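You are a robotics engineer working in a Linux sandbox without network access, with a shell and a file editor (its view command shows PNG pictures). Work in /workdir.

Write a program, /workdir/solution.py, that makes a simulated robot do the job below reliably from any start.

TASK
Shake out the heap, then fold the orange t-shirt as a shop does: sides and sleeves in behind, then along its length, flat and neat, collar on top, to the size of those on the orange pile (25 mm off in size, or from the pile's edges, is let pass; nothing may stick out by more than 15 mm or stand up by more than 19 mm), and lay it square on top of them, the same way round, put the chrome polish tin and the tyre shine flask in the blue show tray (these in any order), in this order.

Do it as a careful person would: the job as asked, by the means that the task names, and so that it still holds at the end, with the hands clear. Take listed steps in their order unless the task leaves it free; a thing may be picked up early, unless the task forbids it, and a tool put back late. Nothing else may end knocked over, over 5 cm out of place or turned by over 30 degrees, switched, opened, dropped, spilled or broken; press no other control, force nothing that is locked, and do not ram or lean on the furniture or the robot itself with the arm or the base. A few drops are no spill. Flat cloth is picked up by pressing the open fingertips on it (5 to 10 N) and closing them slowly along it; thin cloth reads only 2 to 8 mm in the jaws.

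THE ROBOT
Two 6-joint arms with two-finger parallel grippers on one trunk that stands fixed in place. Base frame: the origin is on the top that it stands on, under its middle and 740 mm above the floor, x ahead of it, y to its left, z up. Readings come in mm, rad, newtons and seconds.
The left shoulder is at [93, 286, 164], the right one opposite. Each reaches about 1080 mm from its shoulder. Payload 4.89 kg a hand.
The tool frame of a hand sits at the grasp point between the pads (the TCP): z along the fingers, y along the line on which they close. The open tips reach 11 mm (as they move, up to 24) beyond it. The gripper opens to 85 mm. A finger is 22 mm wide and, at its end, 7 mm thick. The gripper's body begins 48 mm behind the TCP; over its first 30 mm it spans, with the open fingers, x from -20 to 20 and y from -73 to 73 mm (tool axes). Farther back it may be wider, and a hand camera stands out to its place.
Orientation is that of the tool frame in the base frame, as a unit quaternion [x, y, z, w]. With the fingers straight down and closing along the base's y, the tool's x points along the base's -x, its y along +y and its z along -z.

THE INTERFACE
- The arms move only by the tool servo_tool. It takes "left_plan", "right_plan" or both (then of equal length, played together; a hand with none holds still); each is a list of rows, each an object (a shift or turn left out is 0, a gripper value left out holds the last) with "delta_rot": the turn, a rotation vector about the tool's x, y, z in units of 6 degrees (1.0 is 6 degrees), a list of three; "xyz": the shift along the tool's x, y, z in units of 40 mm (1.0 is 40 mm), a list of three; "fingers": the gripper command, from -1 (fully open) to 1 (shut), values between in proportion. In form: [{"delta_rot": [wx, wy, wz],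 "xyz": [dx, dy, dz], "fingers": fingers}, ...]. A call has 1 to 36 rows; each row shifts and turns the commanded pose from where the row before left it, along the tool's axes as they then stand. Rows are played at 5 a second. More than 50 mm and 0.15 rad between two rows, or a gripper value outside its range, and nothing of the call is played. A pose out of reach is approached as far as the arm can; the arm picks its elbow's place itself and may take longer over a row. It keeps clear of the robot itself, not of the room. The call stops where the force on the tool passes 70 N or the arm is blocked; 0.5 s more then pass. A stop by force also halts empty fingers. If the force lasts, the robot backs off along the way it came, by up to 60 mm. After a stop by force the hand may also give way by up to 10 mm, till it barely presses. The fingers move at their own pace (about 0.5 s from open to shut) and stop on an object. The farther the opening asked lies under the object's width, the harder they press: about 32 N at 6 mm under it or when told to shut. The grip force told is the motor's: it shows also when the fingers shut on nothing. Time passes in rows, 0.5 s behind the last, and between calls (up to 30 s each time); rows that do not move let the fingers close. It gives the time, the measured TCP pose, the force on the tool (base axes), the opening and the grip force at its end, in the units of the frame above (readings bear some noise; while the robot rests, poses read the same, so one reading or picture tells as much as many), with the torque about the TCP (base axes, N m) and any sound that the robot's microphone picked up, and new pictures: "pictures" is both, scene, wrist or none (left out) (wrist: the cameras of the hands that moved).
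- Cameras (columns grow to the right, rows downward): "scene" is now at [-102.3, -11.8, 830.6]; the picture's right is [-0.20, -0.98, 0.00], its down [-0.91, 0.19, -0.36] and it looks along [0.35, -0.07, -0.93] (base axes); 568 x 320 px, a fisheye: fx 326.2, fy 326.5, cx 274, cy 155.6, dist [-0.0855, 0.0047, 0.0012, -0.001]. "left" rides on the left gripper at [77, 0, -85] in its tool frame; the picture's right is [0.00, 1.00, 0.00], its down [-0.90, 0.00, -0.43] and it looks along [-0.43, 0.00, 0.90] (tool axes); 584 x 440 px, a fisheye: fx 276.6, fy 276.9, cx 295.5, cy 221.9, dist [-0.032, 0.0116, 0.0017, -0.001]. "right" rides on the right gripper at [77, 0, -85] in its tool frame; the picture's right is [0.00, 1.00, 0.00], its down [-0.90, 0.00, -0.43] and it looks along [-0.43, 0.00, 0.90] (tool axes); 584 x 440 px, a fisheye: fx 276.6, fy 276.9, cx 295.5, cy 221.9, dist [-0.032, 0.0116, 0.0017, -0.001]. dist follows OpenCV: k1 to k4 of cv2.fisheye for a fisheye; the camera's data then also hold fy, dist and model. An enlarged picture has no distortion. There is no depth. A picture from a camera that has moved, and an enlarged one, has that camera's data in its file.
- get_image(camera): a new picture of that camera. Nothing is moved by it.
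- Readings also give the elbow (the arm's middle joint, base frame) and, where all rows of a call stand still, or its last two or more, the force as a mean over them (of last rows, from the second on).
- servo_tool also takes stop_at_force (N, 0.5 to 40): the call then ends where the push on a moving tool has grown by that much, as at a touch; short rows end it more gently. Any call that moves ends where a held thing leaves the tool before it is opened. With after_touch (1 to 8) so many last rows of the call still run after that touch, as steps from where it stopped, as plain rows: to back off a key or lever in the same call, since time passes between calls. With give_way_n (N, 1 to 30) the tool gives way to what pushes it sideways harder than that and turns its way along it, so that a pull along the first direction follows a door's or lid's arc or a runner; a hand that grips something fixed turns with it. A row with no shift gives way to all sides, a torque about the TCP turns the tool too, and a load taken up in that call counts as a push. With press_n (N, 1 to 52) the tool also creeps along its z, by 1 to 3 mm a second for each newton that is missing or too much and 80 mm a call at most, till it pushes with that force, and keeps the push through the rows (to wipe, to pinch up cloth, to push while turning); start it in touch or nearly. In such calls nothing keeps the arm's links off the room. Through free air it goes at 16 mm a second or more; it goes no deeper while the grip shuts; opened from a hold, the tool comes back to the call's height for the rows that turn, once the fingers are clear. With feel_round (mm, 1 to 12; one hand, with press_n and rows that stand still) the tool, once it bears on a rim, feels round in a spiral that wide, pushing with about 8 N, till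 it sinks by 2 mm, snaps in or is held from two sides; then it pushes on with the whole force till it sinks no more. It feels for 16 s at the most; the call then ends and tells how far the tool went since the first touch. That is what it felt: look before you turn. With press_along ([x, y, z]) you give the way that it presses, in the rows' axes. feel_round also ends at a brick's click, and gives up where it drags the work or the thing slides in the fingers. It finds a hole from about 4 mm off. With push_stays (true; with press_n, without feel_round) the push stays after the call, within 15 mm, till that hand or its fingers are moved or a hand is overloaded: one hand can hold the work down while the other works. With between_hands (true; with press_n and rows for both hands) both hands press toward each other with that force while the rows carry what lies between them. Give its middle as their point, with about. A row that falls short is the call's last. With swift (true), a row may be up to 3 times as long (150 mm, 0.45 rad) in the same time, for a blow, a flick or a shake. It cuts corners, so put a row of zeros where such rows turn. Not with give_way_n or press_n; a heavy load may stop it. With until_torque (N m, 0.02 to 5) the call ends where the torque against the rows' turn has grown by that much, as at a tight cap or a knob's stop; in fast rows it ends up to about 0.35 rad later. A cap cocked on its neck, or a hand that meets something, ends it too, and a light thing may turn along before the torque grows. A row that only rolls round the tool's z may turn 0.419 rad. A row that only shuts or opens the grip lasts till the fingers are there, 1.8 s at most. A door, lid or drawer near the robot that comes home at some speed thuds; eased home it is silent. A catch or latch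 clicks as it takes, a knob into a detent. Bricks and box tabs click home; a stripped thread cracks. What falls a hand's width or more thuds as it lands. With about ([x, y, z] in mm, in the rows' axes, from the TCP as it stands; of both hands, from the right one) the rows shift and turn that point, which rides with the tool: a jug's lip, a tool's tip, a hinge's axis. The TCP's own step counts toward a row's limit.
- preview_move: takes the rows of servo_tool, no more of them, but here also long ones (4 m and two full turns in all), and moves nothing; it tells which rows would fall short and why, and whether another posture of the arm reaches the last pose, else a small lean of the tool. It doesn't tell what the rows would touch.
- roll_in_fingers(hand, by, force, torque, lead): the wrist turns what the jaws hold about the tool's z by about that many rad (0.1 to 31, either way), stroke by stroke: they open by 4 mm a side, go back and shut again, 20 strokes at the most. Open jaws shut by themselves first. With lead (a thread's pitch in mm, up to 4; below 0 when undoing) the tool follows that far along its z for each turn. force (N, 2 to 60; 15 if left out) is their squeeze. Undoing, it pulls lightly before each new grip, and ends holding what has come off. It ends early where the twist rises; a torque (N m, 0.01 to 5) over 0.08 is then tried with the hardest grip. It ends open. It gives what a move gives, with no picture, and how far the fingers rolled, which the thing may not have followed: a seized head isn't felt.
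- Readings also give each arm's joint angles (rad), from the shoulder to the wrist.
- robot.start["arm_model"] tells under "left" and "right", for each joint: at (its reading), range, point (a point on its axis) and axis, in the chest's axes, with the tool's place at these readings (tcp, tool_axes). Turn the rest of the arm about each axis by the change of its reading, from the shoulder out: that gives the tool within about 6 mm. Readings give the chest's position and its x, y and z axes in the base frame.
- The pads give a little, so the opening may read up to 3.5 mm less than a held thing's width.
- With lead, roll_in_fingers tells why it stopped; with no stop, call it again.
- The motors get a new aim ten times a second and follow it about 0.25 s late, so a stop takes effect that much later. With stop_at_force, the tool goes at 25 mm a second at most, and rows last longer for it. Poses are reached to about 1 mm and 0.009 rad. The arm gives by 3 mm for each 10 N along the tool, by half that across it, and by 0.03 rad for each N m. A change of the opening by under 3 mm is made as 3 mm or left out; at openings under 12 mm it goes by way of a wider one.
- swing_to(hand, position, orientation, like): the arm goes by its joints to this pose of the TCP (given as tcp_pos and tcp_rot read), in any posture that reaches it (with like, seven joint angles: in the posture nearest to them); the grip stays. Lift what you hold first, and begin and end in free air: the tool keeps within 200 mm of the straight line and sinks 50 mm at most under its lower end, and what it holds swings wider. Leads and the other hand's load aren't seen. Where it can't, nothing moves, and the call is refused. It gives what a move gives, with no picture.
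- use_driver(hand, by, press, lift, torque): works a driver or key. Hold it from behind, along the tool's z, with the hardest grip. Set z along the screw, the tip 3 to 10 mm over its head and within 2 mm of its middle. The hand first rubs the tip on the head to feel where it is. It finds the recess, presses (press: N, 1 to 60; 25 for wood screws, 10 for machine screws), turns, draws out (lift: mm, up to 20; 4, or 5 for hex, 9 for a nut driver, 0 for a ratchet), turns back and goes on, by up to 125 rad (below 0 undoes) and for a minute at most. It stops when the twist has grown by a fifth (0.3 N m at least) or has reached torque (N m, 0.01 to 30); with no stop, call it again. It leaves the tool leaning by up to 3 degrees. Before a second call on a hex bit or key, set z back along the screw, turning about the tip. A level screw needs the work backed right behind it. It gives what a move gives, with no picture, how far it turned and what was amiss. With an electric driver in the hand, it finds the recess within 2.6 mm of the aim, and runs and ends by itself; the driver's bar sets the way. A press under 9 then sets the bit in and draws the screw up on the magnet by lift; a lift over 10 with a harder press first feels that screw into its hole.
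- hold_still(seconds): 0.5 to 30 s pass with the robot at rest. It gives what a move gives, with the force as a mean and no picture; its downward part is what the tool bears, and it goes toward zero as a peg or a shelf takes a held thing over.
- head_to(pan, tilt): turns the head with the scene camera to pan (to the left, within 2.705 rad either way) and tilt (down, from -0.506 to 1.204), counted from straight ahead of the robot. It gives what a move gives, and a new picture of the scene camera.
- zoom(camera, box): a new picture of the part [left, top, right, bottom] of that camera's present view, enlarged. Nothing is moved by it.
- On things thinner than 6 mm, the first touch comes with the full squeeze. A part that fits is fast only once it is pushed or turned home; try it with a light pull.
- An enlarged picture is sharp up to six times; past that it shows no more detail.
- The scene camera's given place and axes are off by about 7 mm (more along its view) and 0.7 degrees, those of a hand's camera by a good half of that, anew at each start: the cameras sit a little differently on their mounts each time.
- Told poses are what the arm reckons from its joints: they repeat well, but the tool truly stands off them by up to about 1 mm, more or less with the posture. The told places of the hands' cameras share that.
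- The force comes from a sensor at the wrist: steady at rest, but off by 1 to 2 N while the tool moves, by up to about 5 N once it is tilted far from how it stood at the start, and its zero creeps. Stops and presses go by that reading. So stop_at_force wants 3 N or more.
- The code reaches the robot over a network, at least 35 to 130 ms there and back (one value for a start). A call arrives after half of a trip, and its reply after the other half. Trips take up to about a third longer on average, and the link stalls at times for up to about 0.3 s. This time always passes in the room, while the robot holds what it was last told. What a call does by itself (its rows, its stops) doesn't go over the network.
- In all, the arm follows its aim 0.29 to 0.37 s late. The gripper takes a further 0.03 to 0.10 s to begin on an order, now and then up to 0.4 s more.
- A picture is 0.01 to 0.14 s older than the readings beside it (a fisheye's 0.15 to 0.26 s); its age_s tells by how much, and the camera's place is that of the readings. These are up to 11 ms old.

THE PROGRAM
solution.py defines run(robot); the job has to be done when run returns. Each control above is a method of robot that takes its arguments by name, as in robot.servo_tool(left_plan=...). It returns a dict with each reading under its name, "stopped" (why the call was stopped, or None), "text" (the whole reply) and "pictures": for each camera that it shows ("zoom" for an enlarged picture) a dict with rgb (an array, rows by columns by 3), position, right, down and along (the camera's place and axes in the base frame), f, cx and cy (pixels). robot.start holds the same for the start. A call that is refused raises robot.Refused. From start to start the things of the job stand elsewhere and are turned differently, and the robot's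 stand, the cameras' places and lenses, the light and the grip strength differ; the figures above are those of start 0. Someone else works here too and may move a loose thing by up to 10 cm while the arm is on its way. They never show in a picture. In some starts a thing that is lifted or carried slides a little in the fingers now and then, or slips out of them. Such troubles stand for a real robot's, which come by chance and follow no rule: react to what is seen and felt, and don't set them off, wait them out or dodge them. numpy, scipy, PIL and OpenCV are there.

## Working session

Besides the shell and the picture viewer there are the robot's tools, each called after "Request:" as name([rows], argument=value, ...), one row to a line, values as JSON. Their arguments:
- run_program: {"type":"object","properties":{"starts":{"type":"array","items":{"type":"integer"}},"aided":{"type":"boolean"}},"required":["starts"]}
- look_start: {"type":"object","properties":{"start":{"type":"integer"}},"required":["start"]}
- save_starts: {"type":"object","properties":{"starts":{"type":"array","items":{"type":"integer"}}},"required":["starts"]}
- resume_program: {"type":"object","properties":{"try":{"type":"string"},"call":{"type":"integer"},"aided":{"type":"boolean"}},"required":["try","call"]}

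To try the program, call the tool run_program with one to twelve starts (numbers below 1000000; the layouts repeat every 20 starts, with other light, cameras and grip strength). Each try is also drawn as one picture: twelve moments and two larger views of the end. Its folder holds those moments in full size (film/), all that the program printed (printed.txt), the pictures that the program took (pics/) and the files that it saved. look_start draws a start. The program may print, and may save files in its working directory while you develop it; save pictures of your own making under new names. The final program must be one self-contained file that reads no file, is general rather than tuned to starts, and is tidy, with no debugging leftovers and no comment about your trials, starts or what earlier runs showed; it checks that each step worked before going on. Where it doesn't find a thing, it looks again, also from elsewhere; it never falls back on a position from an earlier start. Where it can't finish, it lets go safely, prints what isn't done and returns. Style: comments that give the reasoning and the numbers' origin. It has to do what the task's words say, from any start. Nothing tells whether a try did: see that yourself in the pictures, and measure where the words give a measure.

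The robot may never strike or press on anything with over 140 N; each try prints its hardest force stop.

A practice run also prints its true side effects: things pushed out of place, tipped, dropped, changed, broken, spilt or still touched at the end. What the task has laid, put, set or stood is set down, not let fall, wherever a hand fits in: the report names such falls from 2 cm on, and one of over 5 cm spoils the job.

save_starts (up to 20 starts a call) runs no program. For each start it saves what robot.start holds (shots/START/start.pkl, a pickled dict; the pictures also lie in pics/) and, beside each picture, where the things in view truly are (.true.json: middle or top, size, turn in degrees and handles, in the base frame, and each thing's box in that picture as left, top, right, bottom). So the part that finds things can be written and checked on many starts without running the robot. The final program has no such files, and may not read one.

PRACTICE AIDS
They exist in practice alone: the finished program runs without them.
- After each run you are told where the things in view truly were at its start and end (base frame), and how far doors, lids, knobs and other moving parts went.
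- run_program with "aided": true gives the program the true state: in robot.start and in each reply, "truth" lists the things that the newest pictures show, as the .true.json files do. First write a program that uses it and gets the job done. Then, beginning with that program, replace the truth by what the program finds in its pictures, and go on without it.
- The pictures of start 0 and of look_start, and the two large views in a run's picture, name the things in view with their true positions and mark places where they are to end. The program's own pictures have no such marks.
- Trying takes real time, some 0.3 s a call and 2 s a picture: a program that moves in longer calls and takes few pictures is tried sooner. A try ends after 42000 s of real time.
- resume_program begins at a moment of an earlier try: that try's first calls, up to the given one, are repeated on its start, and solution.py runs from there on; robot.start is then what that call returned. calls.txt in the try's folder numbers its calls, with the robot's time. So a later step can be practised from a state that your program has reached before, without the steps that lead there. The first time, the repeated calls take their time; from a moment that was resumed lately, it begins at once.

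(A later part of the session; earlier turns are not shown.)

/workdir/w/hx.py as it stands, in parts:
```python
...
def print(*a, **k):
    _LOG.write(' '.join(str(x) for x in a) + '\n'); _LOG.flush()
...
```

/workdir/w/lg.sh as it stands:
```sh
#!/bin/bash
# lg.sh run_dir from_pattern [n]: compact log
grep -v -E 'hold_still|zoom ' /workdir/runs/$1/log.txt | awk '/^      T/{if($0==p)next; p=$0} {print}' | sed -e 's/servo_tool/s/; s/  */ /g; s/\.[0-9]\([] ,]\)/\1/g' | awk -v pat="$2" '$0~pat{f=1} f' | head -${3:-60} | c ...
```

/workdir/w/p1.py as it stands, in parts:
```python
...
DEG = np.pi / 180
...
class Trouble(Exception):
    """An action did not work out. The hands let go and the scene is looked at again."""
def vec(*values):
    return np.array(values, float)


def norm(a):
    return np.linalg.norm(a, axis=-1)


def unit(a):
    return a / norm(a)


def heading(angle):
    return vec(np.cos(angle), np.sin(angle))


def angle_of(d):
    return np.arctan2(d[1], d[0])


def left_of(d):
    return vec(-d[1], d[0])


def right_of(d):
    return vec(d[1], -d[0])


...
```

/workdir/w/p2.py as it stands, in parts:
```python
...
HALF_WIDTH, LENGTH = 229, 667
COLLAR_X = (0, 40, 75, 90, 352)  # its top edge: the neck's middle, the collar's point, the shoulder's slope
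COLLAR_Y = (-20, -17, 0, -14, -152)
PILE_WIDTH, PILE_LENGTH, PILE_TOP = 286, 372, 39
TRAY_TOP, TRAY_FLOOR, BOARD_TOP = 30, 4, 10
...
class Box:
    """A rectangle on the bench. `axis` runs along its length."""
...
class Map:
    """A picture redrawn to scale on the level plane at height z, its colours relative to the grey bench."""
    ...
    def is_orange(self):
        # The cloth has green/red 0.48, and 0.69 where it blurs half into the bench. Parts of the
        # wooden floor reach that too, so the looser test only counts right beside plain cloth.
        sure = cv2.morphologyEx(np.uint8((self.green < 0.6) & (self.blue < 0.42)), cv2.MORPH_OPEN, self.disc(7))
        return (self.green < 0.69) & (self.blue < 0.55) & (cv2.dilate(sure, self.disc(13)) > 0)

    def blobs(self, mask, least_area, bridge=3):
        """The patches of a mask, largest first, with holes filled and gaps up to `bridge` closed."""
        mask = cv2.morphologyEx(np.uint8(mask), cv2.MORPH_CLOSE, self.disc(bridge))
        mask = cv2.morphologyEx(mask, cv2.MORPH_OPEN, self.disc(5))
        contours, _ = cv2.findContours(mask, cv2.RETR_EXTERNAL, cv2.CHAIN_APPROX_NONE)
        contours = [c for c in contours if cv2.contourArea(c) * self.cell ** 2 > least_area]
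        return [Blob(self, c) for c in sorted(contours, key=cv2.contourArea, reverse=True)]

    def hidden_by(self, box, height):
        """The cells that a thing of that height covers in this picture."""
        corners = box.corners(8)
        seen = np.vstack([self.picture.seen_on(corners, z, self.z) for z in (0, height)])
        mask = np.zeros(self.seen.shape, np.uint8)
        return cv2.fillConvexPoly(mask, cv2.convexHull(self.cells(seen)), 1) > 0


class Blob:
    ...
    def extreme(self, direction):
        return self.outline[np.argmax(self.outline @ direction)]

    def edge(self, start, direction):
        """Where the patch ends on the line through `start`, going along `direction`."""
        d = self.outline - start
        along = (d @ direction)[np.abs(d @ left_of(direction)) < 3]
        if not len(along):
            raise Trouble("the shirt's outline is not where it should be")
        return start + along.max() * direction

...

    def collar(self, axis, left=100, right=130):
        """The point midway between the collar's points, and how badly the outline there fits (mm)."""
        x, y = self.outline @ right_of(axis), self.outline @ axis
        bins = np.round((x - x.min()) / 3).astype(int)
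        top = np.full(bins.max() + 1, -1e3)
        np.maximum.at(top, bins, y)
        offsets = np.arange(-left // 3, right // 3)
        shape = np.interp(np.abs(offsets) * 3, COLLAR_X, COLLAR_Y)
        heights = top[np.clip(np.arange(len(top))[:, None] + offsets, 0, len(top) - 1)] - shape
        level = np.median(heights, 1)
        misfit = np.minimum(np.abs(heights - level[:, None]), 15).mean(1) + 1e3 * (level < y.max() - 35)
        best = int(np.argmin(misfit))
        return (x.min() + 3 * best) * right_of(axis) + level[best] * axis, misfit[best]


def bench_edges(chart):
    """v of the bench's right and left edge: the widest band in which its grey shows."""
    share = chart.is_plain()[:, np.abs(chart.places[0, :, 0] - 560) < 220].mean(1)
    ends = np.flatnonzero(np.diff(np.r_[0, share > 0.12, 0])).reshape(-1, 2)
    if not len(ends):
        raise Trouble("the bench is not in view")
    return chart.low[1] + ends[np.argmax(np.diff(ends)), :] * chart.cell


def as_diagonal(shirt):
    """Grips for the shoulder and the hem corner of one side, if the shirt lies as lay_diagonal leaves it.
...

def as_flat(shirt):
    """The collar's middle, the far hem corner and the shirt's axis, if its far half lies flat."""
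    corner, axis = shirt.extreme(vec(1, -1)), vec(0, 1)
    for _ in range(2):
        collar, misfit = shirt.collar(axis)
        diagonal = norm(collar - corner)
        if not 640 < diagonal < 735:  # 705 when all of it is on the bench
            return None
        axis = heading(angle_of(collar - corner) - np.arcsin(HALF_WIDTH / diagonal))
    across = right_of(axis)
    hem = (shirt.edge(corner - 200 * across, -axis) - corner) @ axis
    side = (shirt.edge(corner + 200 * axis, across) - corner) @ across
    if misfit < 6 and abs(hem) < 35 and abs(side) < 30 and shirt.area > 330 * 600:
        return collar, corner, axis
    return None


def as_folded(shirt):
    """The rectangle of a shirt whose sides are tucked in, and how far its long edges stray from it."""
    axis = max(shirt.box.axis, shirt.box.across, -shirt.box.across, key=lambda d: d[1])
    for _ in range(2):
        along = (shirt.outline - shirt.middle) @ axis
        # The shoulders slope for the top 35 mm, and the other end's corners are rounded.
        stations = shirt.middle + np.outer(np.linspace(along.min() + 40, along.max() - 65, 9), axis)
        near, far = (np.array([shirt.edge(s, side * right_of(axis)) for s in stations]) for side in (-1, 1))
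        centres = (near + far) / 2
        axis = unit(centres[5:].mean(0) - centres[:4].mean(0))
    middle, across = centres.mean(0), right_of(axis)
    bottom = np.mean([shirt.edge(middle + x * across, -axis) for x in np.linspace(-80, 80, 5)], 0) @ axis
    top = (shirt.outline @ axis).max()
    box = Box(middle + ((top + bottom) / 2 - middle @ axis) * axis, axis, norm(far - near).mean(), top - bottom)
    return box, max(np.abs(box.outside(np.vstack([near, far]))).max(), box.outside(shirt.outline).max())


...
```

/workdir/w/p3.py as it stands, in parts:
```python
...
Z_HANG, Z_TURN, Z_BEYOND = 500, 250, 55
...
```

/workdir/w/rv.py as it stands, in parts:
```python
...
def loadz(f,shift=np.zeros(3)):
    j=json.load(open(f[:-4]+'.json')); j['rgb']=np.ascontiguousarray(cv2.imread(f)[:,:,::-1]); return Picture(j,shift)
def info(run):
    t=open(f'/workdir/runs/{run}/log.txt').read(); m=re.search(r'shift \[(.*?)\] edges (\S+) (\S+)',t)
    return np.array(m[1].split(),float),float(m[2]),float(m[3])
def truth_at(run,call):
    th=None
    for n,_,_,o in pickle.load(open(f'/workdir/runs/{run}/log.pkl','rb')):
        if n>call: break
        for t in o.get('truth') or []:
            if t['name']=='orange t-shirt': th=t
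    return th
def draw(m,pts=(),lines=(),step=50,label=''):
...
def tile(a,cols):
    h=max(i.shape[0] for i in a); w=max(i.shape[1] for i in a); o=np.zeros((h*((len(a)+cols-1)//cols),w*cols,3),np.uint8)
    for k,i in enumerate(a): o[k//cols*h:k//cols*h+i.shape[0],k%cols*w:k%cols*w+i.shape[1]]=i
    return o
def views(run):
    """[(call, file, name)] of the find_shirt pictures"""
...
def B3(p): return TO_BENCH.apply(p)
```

View /workdir/w/t6.png

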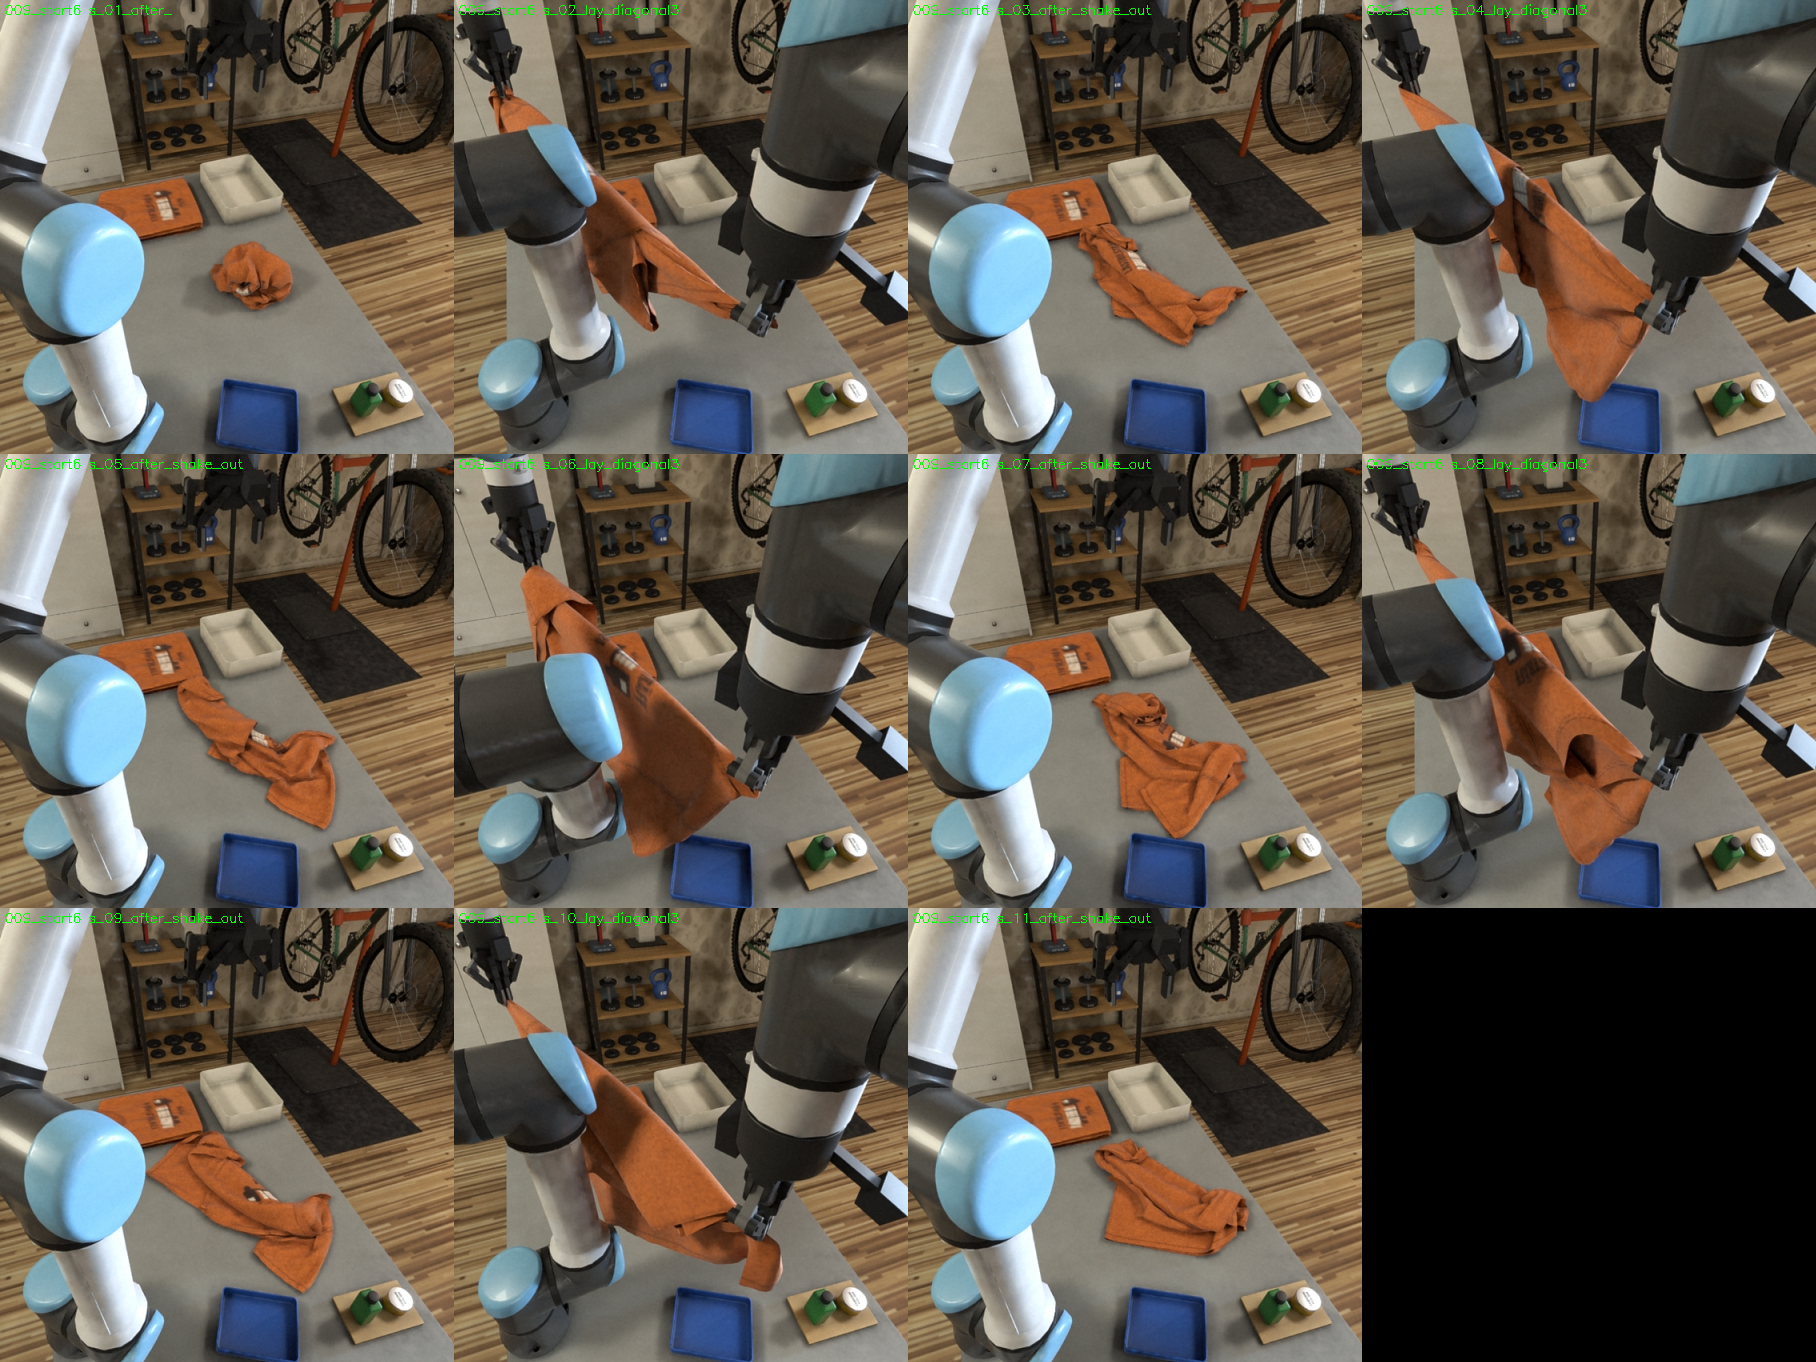

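```bash
cd /workdir
python3 - <<'E'
p=open('w/p2.py').read()
p=p.replace('''COLLAR_X = (0, 40, 75, 90, 352)  # its top edge: the neck's middle, the collar's point, the shoulder's slope
COLLAR_Y = (-20, -17, 0, -14, -152)
''','''COLLAR_WIDTH = 152  # between the collar's two points, which are the shirt's top
''')
a=p.index('    def collar(self'); b=p.index('def bench_edges')
p=p[:a]+'''    def walk(self, start, distance, direction):
        """The point of the outline at that distance from `start`, on the side that `direction` tells."""
        ring = self.outline[np.abs(norm(self.outline - start) - distance) < 2]
        if not len(ring):
            raise Trouble("the shirt's outline is not where it should be")
        return ring[np.argmax(ring @ direction)]

    def collar(self):
        """The collar's near and far point, if it lies at the left end: the hull bridges the neck between them."""
        hull = cv2.convexHull(self.outline.astype(np.float32))[:, 0].astype(float)
        for a, b in zip(hull, np.roll(hull, 1, 0)):
            near, far = (a, b) if a[0] < b[0] else (b, a)
            axis, middle = left_of(unit(far - near)), (near + far) / 2
            if abs(norm(far - near) - COLLAR_WIDTH) < 28 and axis[1] > 0.8 and (middle - self.middle) @ axis > 120:
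                if 10 < (middle - self.edge(middle, axis)) @ axis < 45:
                    return near, far
        return None


'''+p[b:]
a=p.index('def as_flat('); b=p.index('def as_folded')
p=p[:a]+'''def as_flat(shirt, collar, inset):
    """The far side's shoulder and hem, `inset` in from the side seam, if the shirt's far half lies flat."""
    near, far = collar
    axis, corner = left_of(unit(far - near)), shirt.extreme(vec(1, -1))
    side, hem = (unit(shirt.walk(corner, 150, way) - corner) for way in (axis, -right_of(axis)))
    # The collar's middle is 705 from a hem corner when all of the shirt is on the bench.
    if shirt.area < 330 * 600 or not 630 < norm((near + far) / 2 - corner) < 735 or abs(side @ hem) > 0.4:
        return None
    # The shoulder slopes by 28 degrees.
    shoulder = shirt.walk(far, (HALF_WIDTH - inset - COLLAR_WIDTH / 2) / np.cos(28 * DEG), right_of(axis))
    return shoulder - 16 * axis, shirt.walk(corner, max(inset, 20), hem) + 16 * right_of(hem)


'''+p[b:]
open('w/p2.py','w').write(p)
E
cat > /tmp/a.py <<'E'
exec(open('/workdir/w/rv.py').read())
ims=[]
for run in ('009_start0','009_start1','009_start11','009_start17','009_start6'):
    sh,e,le=info(run)
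    t=open(f'/workdir/runs/{run}/log.txt').read(); m=re.search(r'find_pile Box\(\[(.*?)\] (\S+)deg',t); pile=Box(np.array(m[1].split(),float),heading((float(m[2])+90)*DEG),286,372)
    for c,f,a in views(run)[:6]:
        m=Map(loadz(f,sh),8,(160,e+2),(940,le-2)); b=m.blobs(m.is_orange()&~m.hidden_by(pile,39),1.5e4,9)[0]; th=truth_at(run,c)
        col=b.collar(); fl=col and as_flat(b,col,86)
        print(run,a,'collar',col and ((col[0]+col[1])/2,round(norm(col[0]-col[1])),round(angle_of(col[1]-col[0])/DEG)),'neck',B3(th['neck'])[:2],'flat',fl,'diag',as_diagonal(b) is not None)
        if col: ims.append(draw(m,[(p,(255,0,0)) for p in list(col)+list(fl or [])],[b.outline],100,run+a))
cv2.imwrite('/workdir/w/t.png',tile(ims,4))
E
python3 /tmp/a.py
```

```text
009_start0 heap collar None neck [ 520.4 -291.3] flat None diag False
009_start0 lay_diagonal collar None neck [685.9   2.8] flat None diag True
009_start0 lay_flat collar (array([491.5, 213.5]), 147, 4) neck [492.1 193.7] flat (array([639.5, 178. ]), array([ 606.4, -417. ])) diag False
009_start0 put_down collar None neck [287.1 149.9] flat None diag False
009_start0 put_down collar None neck [287.1 149.9] flat None diag False
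009_start0 put_down collar None neck [287.1 149.9] flat None diag False
009_start1 heap collar None neck [ 570.6 -341.5] flat None diag False
009_start1 lay_diagonal collar None neck [697.2 -29.7] flat None diag True
009_start1 lay_flat collar (array([506.5, 160.2]), 150, 3) neck [503.5 142.8] flat (array([652.8, 118. ]), array([ 611.5, -483. ])) diag False
009_start1 fold_sides collar (array([493.8, 169.2]), 149, -2) neck [488.6 152. ] flat None diag False
009_start11 heap collar None neck [ 570.6 -341.5] flat None diag False
009_start11 lay_diagonal collar None neck [710.6 -21.9] flat None diag True
009_start11 lay_flat collar (array([555.2, 167. ]), 150, 7) neck [558.6 145.7] flat (array([704.9, 136.1]), array([ 658., -486.])) diag False
009_start11 fold_sides collar (array([566.5, 173. ]), 142, 5) neck [564.3 162.6] flat None diag False
009_start17 heap collar None neck [ 470.9 -340.8] flat None diag False
009_start17 lay_diagonal collar None neck [652.  -25.5] flat None diag True
009_start17 lay_flat collar (array([463.8, 165.5]), 152, 3) neck [466.  146.4] flat (array([610.9, 125.5]), array([ 570.1, -477. ])) diag False
009_start17 fold_sides collar (array([489.2, 170. ]), 152, -1) neck [487.9 151.3] flat None diag False
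009_start17 fold_length collar (array([ 460.8, -109.8]), 152, 4) neck [ 463.9 -131.5] flat None diag True
009_start17 put_down collar None neck [761.6 129.4] flat None diag False
009_start6 heap collar None neck [ 589.  -139.3] flat None diag False
009_start6 lay_diagonal collar (array([693.2, -56.5]), 131, 7) neck [706.4 -78.5] flat None diag False
009_start6 lay_diagonal collar None neck [ 460.3 -415.1] flat None diag False
009_start6 lay_diagonal collar None neck [ 413.7 -433.5] flat None diag False
009_start6 lay_diagonal collar None neck [ 409.4 -392.4] flat None diag False
009_start6 lay_diagonal collar None neck [ 569.9 -149.9] flat None diag False
```

```bash
cd /workdir; ls; ls w runs; wc -l w/*.py; cat w/p1.py
```

```text
pics
runs
shots
sim
solution.py
start0
w
runs:
002_start1
003_start1
004_start0
004_start1
004_start10
004_start13
004_start16
004_start17
004_start18
004_start2
004_start3
004_start5
004_start6
004_start9
005_start1
005_start18
005_start2
005_start5
005_start6
005_start9
006_start0
006_start1
006_start2
006_start3
006_start6
007_start1
007_start13
007_start2
007_start5
007_start6
007_start9
008_start0
008_start11
008_start17
008_start18
008_start3
008_start7
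009_start0
009_start1
009_start11
009_start17
009_start3
009_start6

w:
dry.py
e1.py
e2.py
e3.py
e4.py
geo.py
hx.py
lg.sh
lib0.py
lib1.py
m0.png
m1.png
p1.py
p2.py
p3.py
r1.py
r2.py
rv.py
show.py
t.png
t1.png
t6.png
tv.py
tv2.py
v9.py
   43 w/dry.py
   11 w/e1.py
   66 w/e2.py
   48 w/e3.py
   81 w/e4.py
   43 w/geo.py
   62 w/hx.py
  131 w/lib0.py
  119 w/lib1.py
  242 w/p1.py
  247 w/p2.py
  463 w/p3.py
   37 w/r1.py
   60 w/r2.py
   42 w/rv.py
   11 w/show.py
   33 w/tv.py
   30 w/tv2.py
    3 w/v9.py
 1772 total
"""Folds a heaped t-shirt onto the pile of folded ones, then puts the tin and the flask in the tray.

Lengths are in mm and angles in rad. All places are in the bench's axes: u runs along the bench,
away from the robot, v across it to the left, z up from its top.

The shirt is handled in short actions. Each ends with the shirt lying free, and a picture from
above then decides on the next one, so a slip or a poor fold is simply met by an earlier action:

  heap -> held by two opposite corners -> flat, face up -> strip -> packet -> on the pile
"""
import cv2
import numpy as np
from scipy.spatial.transform import Rotation

L, R = "left", "right"
DEG = np.pi / 180
UP = np.array([0.0, 0.0, 1.0])
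TO_BENCH = Rotation.from_rotvec(-45 * DEG * UP)  # the robot is mounted at 45 degrees to its bench
FINGERS_DOWN = Rotation.from_quat([0, 1, 0, 0])

# The arms, from robot.start["arm_model"]: where their feet stand, the shoulder's height, the length
# of upper arm plus forearm, and the wrist's offsets (behind the TCP, sideways, along the last link).
FOOT = {L: np.array([339.0, 255.0]), R: np.array([-255.0, -339.0])}
SHOULDER_Z, ARM_LENGTH, WRIST_BACK, WRIST_SIDE, WRIST_LINK = 164, 817, 242, 134, 100
MAX_STRETCH = 0.985  # of ARM_LENGTH; the elbow's stop is just beyond
# An arm's own foot and shoulder keep its fingertips this far from their axis: on the bench, and above them.
FOOT_CLEARANCE, SHOULDER_CLEARANCE = 140, 105
OPEN, FINGER, FINGER_WIDTH = 85, 7, 22


class Trouble(Exception):
    """An action did not work out. The hands let go and the scene is looked at again."""


def vec(*values):
    return np.array(values, float)


def norm(a):
    return np.linalg.norm(a, axis=-1)


def unit(a):
    return a / norm(a)


def heading(angle):
    return vec(np.cos(angle), np.sin(angle))


def angle_of(d):
    return np.arctan2(d[1], d[0])


def left_of(d):
    return vec(-d[1], d[0])


def right_of(d):
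    return vec(d[1], -d[0])


def wrap(angle, period=2 * np.pi):
    return (angle + period / 2) % period - period / 2


# ------------------------------------------------------------------------------------------ arms

def tip_reach(gap):
    """How far the fingertips stand beyond the TCP: they swing on 57 mm links, from 11 to 24 mm."""
    return np.sqrt(57 ** 2 - (gap / 2 - 5.5) ** 2) - 32.7


def tilt(lean):
    """The turn that makes downward fingers point towards `lean`, by as many rad as it is long."""
    return Rotation.from_rotvec([lean[1], -lean[0], 0])


class Pose:
    """A hand, told by the point between its fingertips, since that is what holds the cloth.

    yaw is the way the hand's camera faces; the jaws close across it. gap None keeps the opening.
    """

    def __init__(self, at, z, yaw, lean=(0, 0), gap=None):
        self.at, self.z, self.yaw, self.lean, self.gap = vec(*at), z, yaw, vec(*lean), gap

    @classmethod
    def of(cls, tips, rotation, near_yaw=0):
        along = rotation.apply(UP)
        lean = along[:2] / max(norm(along[:2]), 1e-9) * np.arccos(np.clip(-along[2], -1, 1))
        facing = (tilt(lean).inv() * rotation).apply([-1, 0, 0])
        return cls(tips[:2], tips[2], near_yaw + wrap(angle_of(facing) - near_yaw), lean)

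    @property
    def tips(self):
        return vec(*self.at, self.z)

    @property
    def rotation(self):
        return tilt(self.lean) * Rotation.from_rotvec(self.yaw * UP) * FINGERS_DOWN

    def but(self, **changes):
        return Pose(**{**vars(self), **changes})

    def turned(self, rotvec):
        """Turned about the fingertips."""
        return Pose.of(self.tips, Rotation.from_rotvec(rotvec) * self.rotation, self.yaw).but(gap=self.gap)

    def towards(self, other, share):
        return Pose(*(getattr(self, k) + share * (getattr(other, k) - getattr(self, k))
                      for k in ("at", "z", "yaw", "lean")))


def arm_stretch(hand, tcp, along):
    """How far the arm is stretched (1 is straight), and its wrist's distance from its foot's axis."""
    wrist = tcp - WRIST_BACK * along - vec(*FOOT[hand], SHOULDER_Z)
    radius = norm(wrist[..., :2])
    offset = np.arcsin(WRIST_SIDE / np.maximum(radius, WRIST_SIDE))
    swing = np.arctan2(wrist[..., 1], wrist[..., 0]) + (offset if hand == L else -offset)
    side = np.stack([-np.sin(swing), np.cos(swing), 0 * swing], -1)
    link = np.cross(along, side)
    forearm_end = wrist - WRIST_LINK * link / (norm(link)[..., None] + 1e-9)
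    return np.sqrt(np.maximum(norm(forearm_end) ** 2 - WRIST_SIDE ** 2, 0)) / ARM_LENGTH, radius


def within_reach(hand, pose, gap):
    """The TCP and rotation for a pose, leaned about the fingertips as little as the arm needs."""
    outward = unit(pose.at - FOOT[hand])
    angles = np.arange(-100, 101) * DEG
    turns = Rotation.from_rotvec(np.outer(angles, [outward[1], -outward[0], 0]))
    along = turns.apply(pose.rotation.apply(UP))
    tcp = pose.tips - tip_reach(gap) * along
    stretch, radius = arm_stretch(hand, tcp, along)
    # Near the bench the wrist must stay 268 mm from the foot's axis to clear the shoulder, above it 240.
    least_radius = np.interp(pose.z, [80, 180], [268, 240])
    excess = np.maximum(stretch - MAX_STRETCH, 0) * ARM_LENGTH + np.maximum(least_radius - radius, 0)
    best = int(np.argmin(excess + np.abs(angles) + 1e3 * (along[:, 2] > 0.05)))
    return tcp[best], turns[best] * pose.rotation


def resting(hand, pose, height):
    """The pose raised or lowered till the lowest corner of its fingertips is at that height."""
    rise_x, rise_y, _ = np.abs(within_reach(hand, pose.but(z=height + 10), pose.gap)[1].as_matrix()[2])
    return pose.but(z=height + FINGER_WIDTH / 2 * rise_x + (pose.gap / 2 + FINGER) * rise_y)


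class Arms:
    """Turns waypoints into rows of servo_tool, and keeps the newest readings."""

    def __init__(self, robot):
        self.robot, self.state = robot, robot.start
        self.asked = {hand: self.gap(hand) for hand in (L, R)}

    def gap(self, hand):
        return min(self.state[hand + "_grip_width"], OPEN)

    def push(self, hand):
        """The upward force on the hand. Its zero creeps, so only differences count."""
        return self.state[hand + "_contact_force"][2]

    def tool(self, hand):
        return (TO_BENCH.apply(self.state[hand + "_tcp_pos"]),
                TO_BENCH * Rotation.from_quat(self.state[hand + "_tcp_rot"]))

    def pose(self, hand):
        tcp, rotation = self.tool(hand)
        joints = self.state[hand + "_joint angles"]
        # The first and last joint tell on which turn the yaw is, so that no move winds the wrist up.
        rough_yaw = (joints[0] - joints[-1]) * (1 if hand == R else -1) - 45 * DEG
        return Pose.of(tcp + tip_reach(self.asked[hand]) * rotation.apply(UP), rotation, rough_yaw)

    def rows(self, ways, steps):
        """The rows for each hand, evenly paced within each leg, and the leg that each row belongs to."""
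        last = {hand: self.tool(hand) for hand in ways}
        start = {hand: self.pose(hand) for hand in ways}
        gaps = dict(self.asked)
        plans, legs = {hand: [] for hand in ways}, []
        for leg, step in enumerate(steps):
            goal = {hand: way[min(leg, len(way) - 1)] for hand, way in ways.items()}
            before = dict(gaps)
            gaps.update({hand: g.gap for hand, g in goal.items() if g.gap is not None})

            def tool_at(hand, share):
                gap = before[hand] + share * (gaps[hand] - before[hand])
                return within_reach(hand, start[hand].towards(goal[hand], share), gap)

            turn = 0.42 if step > 50 else 0.14  # just under the limits of swift and plain rows
            shares, effort = np.linspace(0, 1, 13), np.zeros(13)
            for hand in ways:
                tools = [last[hand]] + [tool_at(hand, s) for s in shares[1:]]
                for i, (a, b) in enumerate(zip(tools, tools[1:]), 1):
                    effort[i] = max(effort[i], norm(b[0] - a[0]) / step, (a[1].inv() * b[1]).magnitude() / turn, 1e-6)
            count = int(np.ceil(effort.sum()))
            for share in np.interp(np.arange(1, count + 1) / count, np.cumsum(effort) / effort.sum(), shares):
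                moves = {}
                for hand in ways:
                    (p0, r0), (p1, r1) = last[hand], tool_at(hand, share)
                    moves[hand] = (p1 - p0, (r0.inv() * r1).as_rotvec(), r0)
                    last[hand] = p1, r1
                # The lean for reach can set in abruptly; such a row is cut up to stay within the limits.
                limit = 3 if step > 50 else 1
                parts = int(max(max(norm(d) / 49.5, norm(w) / 0.149) for d, w, _ in moves.values()) / limit) + 1
                for part in range(parts):
                    legs.append(leg)
                    for hand, (shift, spin, r0) in moves.items():
                        axes = r0 * Rotation.from_rotvec(spin * part / parts)
                        row = {"xyz": (axes.inv().apply(shift) / parts / 40).tolist(),
                               "delta_rot": (spin / parts / (6 * DEG)).tolist()}
                        if goal[hand].gap is not None:
                            row["fingers"] = float(1 - 2 * goal[hand].gap / OPEN)
                        plans[hand].append(row)
            start = goal
        return plans, legs

    def move(self, ways, step=48, **options):
        """Plays the hands' lists of poses together. step is the mm per row, one for all legs or one each."""
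        count = max(map(len, ways.values()))
        steps = list(np.broadcast_to(step, count))
        plans, legs = self.rows(ways, steps)
        if max(steps) > 50:
            options["swift"] = True
        for first in range(0, len(legs), 36):
            part = {hand: plan[first:first + 36] for hand, plan in plans.items()}
            self.state = self.robot.servo_tool(**{hand + "_plan": rows for hand, rows in part.items()}, **options)
            short = [int(text.split()[1].strip(",")) for key, text in self.state.items() if "out of reach" in key]
            for hand, rows in part.items():
                for row in rows[:min(short, default=36)]:
                    self.asked[hand] = (1 - row["fingers"]) * OPEN / 2 if "fingers" in row else self.asked[hand]
            if self.state["stopped"]:
                self.asked.update({hand: self.gap(hand) for hand in ways})
                if "stop_at_force" in options:
                    return
                raise Trouble("a move was stopped: " + self.state["stopped"])
            if short:
                # A row that falls short ends the call. A waypoint may be skipped, the goal may not.
                leg = legs[first + min(short) - 1] + 1
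                if leg < count:
                    rest = {hand: way[min(leg, len(way) - 1):] for hand, way in ways.items()}
                    return self.move(rest, steps[leg:], **{k: v for k, v in options.items() if k != "swift"})
                if any(norm(self.pose(hand).tips - way[-1].tips) > 15 for hand, way in ways.items()):
                    raise Trouble("a hand can't get to its goal")
```

```bash
cd /workdir; cat w/p2.py
```

```text
# -------------------------------------------------------------------------------------- pictures

# The shirt lying flat, measured from above: x across from its middle, y from the hem.
HALF_WIDTH, LENGTH = 229, 667
COLLAR_WIDTH = 152  # between the collar's two points, which are the shirt's top
PILE_WIDTH, PILE_LENGTH, PILE_TOP = 286, 372, 39
TRAY_TOP, TRAY_FLOOR, BOARD_TOP = 30, 4, 10
TIN_WIDTH, TIN_HEIGHT = 52, 36
FLASK_WIDTH, FLASK_DEPTH, FLASK_SHOULDER, FLASK_HEIGHT = 44, 30, 85, 103


class Box:
    """A rectangle on the bench. `axis` runs along its length."""

    def __init__(self, middle, axis, width, length):
        self.middle, self.axis, self.width, self.length = middle, axis, width, length
        self.across = right_of(axis)

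    @classmethod
    def around(cls, points):
        middle, (a, b), degrees = cv2.minAreaRect(points.astype(np.float32))
        axis = heading(degrees * DEG) if a > b else left_of(heading(degrees * DEG))
        return cls(vec(*middle), axis if axis[1] > 0 else -axis, min(a, b), max(a, b))

    def point(self, x, y):
        return self.middle + x * self.across + y * self.axis

    def corners(self, margin=0):
        x, y = self.width / 2 + margin, self.length / 2 + margin
        return np.array([self.point(x, y), self.point(-x, y), self.point(-x, -y), self.point(x, -y)])

    def outside(self, points):
        """How far points lie outside; negative within."""
        d = points - self.middle
        return np.maximum(np.abs(d @ self.across) - self.width / 2, np.abs(d @ self.axis) - self.length / 2)


class Picture:
    """An enlarged picture of a hand's camera; those have no distortion."""

    def __init__(self, picture, shift):
        self.rgb, self.f, self.centre = picture["rgb"], picture["f"], vec(picture["cx"], picture["cy"])
        self.position = TO_BENCH.apply(picture["position"]) + shift
        self.axes = TO_BENCH.apply([picture[k] for k in ("right", "down", "along")])

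    def pixels(self, points):
        d = (points - self.position) @ self.axes.T
        return self.centre + self.f * d[..., :2] / np.maximum(d[..., 2:], 1)

    def seen_on(self, points, z, plane):
        """Where points at height z appear on a map of another plane."""
        eye = self.position
        return eye[:2] + (points - eye[:2]) * (eye[2] - plane) / (eye[2] - z)


class Map:
    """A picture redrawn to scale on the level plane at height z, its colours relative to the grey bench."""

    def __init__(self, picture, z, low, high, cell=1.5):
        self.picture, self.z, self.low, self.cell = picture, z, vec(*low), cell
        self.places = np.stack(np.meshgrid(*(np.arange(a, b, cell) for a, b in zip(low, high))), -1)
        pixels = picture.pixels(np.dstack([self.places, np.full(self.places.shape[:2], z)])).astype(np.float32)
        rgb = cv2.GaussianBlur(cv2.remap(picture.rgb, pixels, None, cv2.INTER_LINEAR), (3, 3), 0) + 1.0
        whole = picture.rgb[::4, ::4].reshape(-1, 3) + 1.0
        green, blue = whole[:, 1] / whole[:, 0], whole[:, 2] / whole[:, 0]
        grey = whole[(green > 0.84) & (blue > 0.68) & (blue < 1.3) & (whole[:, 0] > 70)]
        self.rgb = rgb / (np.median(grey, 0) if len(grey) else 128)
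        self.seen = rgb.sum(-1) > 4
        self.green, self.blue = self.rgb[..., 1] / self.rgb[..., 0], self.rgb[..., 2] / self.rgb[..., 0]

    def cells(self, points):
        return np.round((points - self.low) / self.cell).astype(np.int32)

    def disc(self, diameter):
        return cv2.getStructuringElement(cv2.MORPH_ELLIPSE, (int(diameter / self.cell) | 1,) * 2)

    def is_plain(self):
        return (np.abs(self.green - 1) < 0.08) & (np.abs(self.blue - 1) < 0.17) & self.seen

    def is_blue(self):
        return (self.blue > 1.8) & (self.blue > 1.25 * self.green)

    def is_green(self):
        return (self.green > 1.3) & (self.green > 1.3 * self.blue)

    def is_wood(self):
        return (self.green > 0.7) & (self.green < 0.92) & (self.blue > 0.35) & (self.blue < 0.75)

    def is_orange(self):
        # The cloth has green/red 0.48, and 0.69 where it blurs half into the bench. Parts of the
        # wooden floor reach that too, so the looser test only counts right beside plain cloth.
        sure = cv2.morphologyEx(np.uint8((self.green < 0.6) & (self.blue < 0.42)), cv2.MORPH_OPEN, self.disc(7))
        return (self.green < 0.69) & (self.blue < 0.55) & (cv2.dilate(sure, self.disc(13)) > 0)

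    def blobs(self, mask, least_area, bridge=3):
        """The patches of a mask, largest first, with holes filled and gaps up to `bridge` closed."""
        mask = cv2.morphologyEx(np.uint8(mask), cv2.MORPH_CLOSE, self.disc(bridge))
        mask = cv2.morphologyEx(mask, cv2.MORPH_OPEN, self.disc(5))
        contours, _ = cv2.findContours(mask, cv2.RETR_EXTERNAL, cv2.CHAIN_APPROX_NONE)
        contours = [c for c in contours if cv2.contourArea(c) * self.cell ** 2 > least_area]
        return [Blob(self, c) for c in sorted(contours, key=cv2.contourArea, reverse=True)]

    def hidden_by(self, box, height):
        """The cells that a thing of that height covers in this picture."""
        corners = box.corners(8)
        seen = np.vstack([self.picture.seen_on(corners, z, self.z) for z in (0, height)])
        mask = np.zeros(self.seen.shape, np.uint8)
        return cv2.fillConvexPoly(mask, cv2.convexHull(self.cells(seen)), 1) > 0


class Blob:
    """A patch on a map."""

    def __init__(self, chart, contour):
        self.map = chart
        self.mask = cv2.drawContours(np.zeros(chart.seen.shape, np.uint8), [contour], -1, 1, -1) > 0
        self.outline = chart.low + contour[:, 0] * chart.cell
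        self.points = chart.places[self.mask]
        self.middle, self.area = self.points.mean(0), len(self.points) * chart.cell ** 2
        self.box = Box.around(self.outline)
        self.fill = self.area / (self.box.width * self.box.length)

    def extreme(self, direction):
        return self.outline[np.argmax(self.outline @ direction)]

    def edge(self, start, direction):
        """Where the patch ends on the line through `start`, going along `direction`."""
        d = self.outline - start
        along = (d @ direction)[np.abs(d @ left_of(direction)) < 3]
        if not len(along):
            raise Trouble("the shirt's outline is not where it should be")
        return start + along.max() * direction

    def inward(self, point):
        """The direction from a point of the outline into the patch."""
        return unit(self.points[norm(self.points - point) < 45].mean(0) - point)

    def print_middle(self):
        """The middle of the white print, which is on the shirt's front; None if it doesn't show."""
        white = self.mask & (self.map.green > 0.8) & (self.map.rgb[..., 1] > 0.95)
        white &= cv2.erode(np.uint8(self.mask), self.map.disc(25)) > 0
        # Its white parts cover about 5000 mm^2.
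        return self.map.places[white].mean(0) if white.sum() * self.map.cell ** 2 > 2500 else None

    def walk(self, start, distance, direction):
        """The point of the outline at that distance from `start`, on the side that `direction` tells."""
        ring = self.outline[np.abs(norm(self.outline - start) - distance) < 2]
        if not len(ring):
            raise Trouble("the shirt's outline is not where it should be")
        return ring[np.argmax(ring @ direction)]

    def collar(self):
        """The collar's near and far point, if it lies at the left end: the hull bridges the neck between them."""
        hull = cv2.convexHull(self.outline.astype(np.float32))[:, 0].astype(float)
        for a, b in zip(hull, np.roll(hull, 1, 0)):
            near, far = (a, b) if a[0] < b[0] else (b, a)
            axis, middle = left_of(unit(far - near)), (near + far) / 2
            if abs(norm(far - near) - COLLAR_WIDTH) < 28 and axis[1] > 0.8 and (middle - self.middle) @ axis > 120:
                if 10 < (middle - self.edge(middle, axis)) @ axis < 45:
                    return near, far
        return None


def bench_edges(chart):
    """v of the bench's right and left edge: the widest band in which its grey shows."""
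    share = chart.is_plain()[:, np.abs(chart.places[0, :, 0] - 560) < 220].mean(1)
    ends = np.flatnonzero(np.diff(np.r_[0, share > 0.12, 0])).reshape(-1, 2)
    if not len(ends):
        raise Trouble("the bench is not in view")
    return chart.low[1] + ends[np.argmax(np.diff(ends)), :] * chart.cell


def as_diagonal(shirt):
    """Grips for the shoulder and the hem corner of one side, if the shirt lies as lay_diagonal leaves it.

    The sleeve that hung free then lies flat at the near left, its top edge running away from the robot.
    """
    corner, cuff = shirt.extreme(vec(0, -1)), shirt.extreme(vec(-1, 1))
    ring = shirt.outline[np.abs(norm(shirt.outline - cuff) - 168) < 3]  # 168: from the cuff to the shoulder
    if not len(ring):
        return None
    shoulder = ring[np.argmax(ring @ vec(1, 1))]
    top_edge = unit(shoulder - cuff)
    bulge = (shirt.edge((cuff + shoulder) / 2, left_of(top_edge)) - cuff) @ left_of(top_edge)
    square = norm(shirt.edge(cuff + 25 * top_edge, right_of(top_edge)) - cuff)
    # The cuff is 135 wide with the armpit's notch behind it, and the side is 580 long when taut.
    if abs(angle_of(top_edge)) < 40 * DEG and abs(bulge) < 15 and square > 90 and 380 < norm(shoulder - corner) < 600:
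        return shoulder + 15 * shirt.inward(shoulder), corner + 18 * shirt.inward(corner)
    return None


def as_flat(shirt, collar, inset):
    """The far side's shoulder and hem, `inset` in from the side seam, if the shirt's far half lies flat."""
    near, far = collar
    axis, corner = left_of(unit(far - near)), shirt.extreme(vec(1, -1))
    side, hem = (unit(shirt.walk(corner, 150, way) - corner) for way in (axis, -right_of(axis)))
    # The collar's middle is 705 from a hem corner when all of the shirt is on the bench.
    if shirt.area < 330 * 600 or not 630 < norm((near + far) / 2 - corner) < 735 or abs(side @ hem) > 0.4:
        return None
    # The shoulder slopes by 28 degrees.
    shoulder = shirt.walk(far, (HALF_WIDTH - inset - COLLAR_WIDTH / 2) / np.cos(28 * DEG), right_of(axis))
    return shoulder - 16 * axis, shirt.walk(corner, max(inset, 20), hem) + 16 * right_of(hem)


def as_folded(shirt):
    """The rectangle of a shirt whose sides are tucked in, and how far its long edges stray from it."""
    axis = max(shirt.box.axis, shirt.box.across, -shirt.box.across, key=lambda d: d[1])
    for _ in range(2):
        along = (shirt.outline - shirt.middle) @ axis
        # The shoulders slope for the top 35 mm, and the other end's corners are rounded.
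        stations = shirt.middle + np.outer(np.linspace(along.min() + 40, along.max() - 65, 9), axis)
        near, far = (np.array([shirt.edge(s, side * right_of(axis)) for s in stations]) for side in (-1, 1))
        centres = (near + far) / 2
        axis = unit(centres[5:].mean(0) - centres[:4].mean(0))
    middle, across = centres.mean(0), right_of(axis)
    bottom = np.mean([shirt.edge(middle + x * across, -axis) for x in np.linspace(-80, 80, 5)], 0) @ axis
    top = (shirt.outline @ axis).max()
    box = Box(middle + ((top + bottom) / 2 - middle @ axis) * axis, axis, norm(far - near).mean(), top - bottom)
    return box, max(np.abs(box.outside(np.vstack([near, far]))).max(), box.outside(shirt.outline).max())


def find_tray(picture, near):
    chart = Map(picture, TRAY_TOP, near - 250, near + 250)
    return next((b.box for b in chart.blobs(chart.is_blue(), 1.5e4, 9) if 110 < b.box.width < 160), None)


def find_flask(picture, near):
    """The flask's green shoulders. Its sides show as well unless the camera is right above it."""
    chart = Map(picture, BOARD_TOP + FLASK_SHOULDER, near - 250, near + 250, 1)
    return next((b.box for b in chart.blobs(chart.is_green(), 500, 25)), None)


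def find_tin(picture, near):
    """The tin's lid mirrors the room, so it is known by its round rim rather than by a colour."""
    chart = Map(picture, BOARD_TOP + TIN_HEIGHT, near - 250, near + 250, 1)
    shade = cv2.GaussianBlur(np.log(chart.rgb), (0, 0), 1)
    slope_v, slope_u = np.gradient(shade, axis=(0, 1))
    rim = []
    for d in heading(np.arange(0, 360, 10) * DEG).T:
        outward, sideways = (np.abs(slope_u * a + slope_v * b).max(-1) for a, b in (d, left_of(d)))
        edge = cv2.dilate(np.clip((outward - sideways) / 0.03, 0, 1), chart.disc(3))
        rim.append(np.roll(edge, -np.round(TIN_WIDTH / 2 * d[::-1]).astype(int), (0, 1)))
    score = cv2.GaussianBlur(np.mean(rim, 0), (0, 0), 1)
    best = np.unravel_index(np.argmax(score), score.shape)
    return Box(chart.places[best], vec(0, 1), TIN_WIDTH, TIN_WIDTH) if score[best] > 0.6 else None
```

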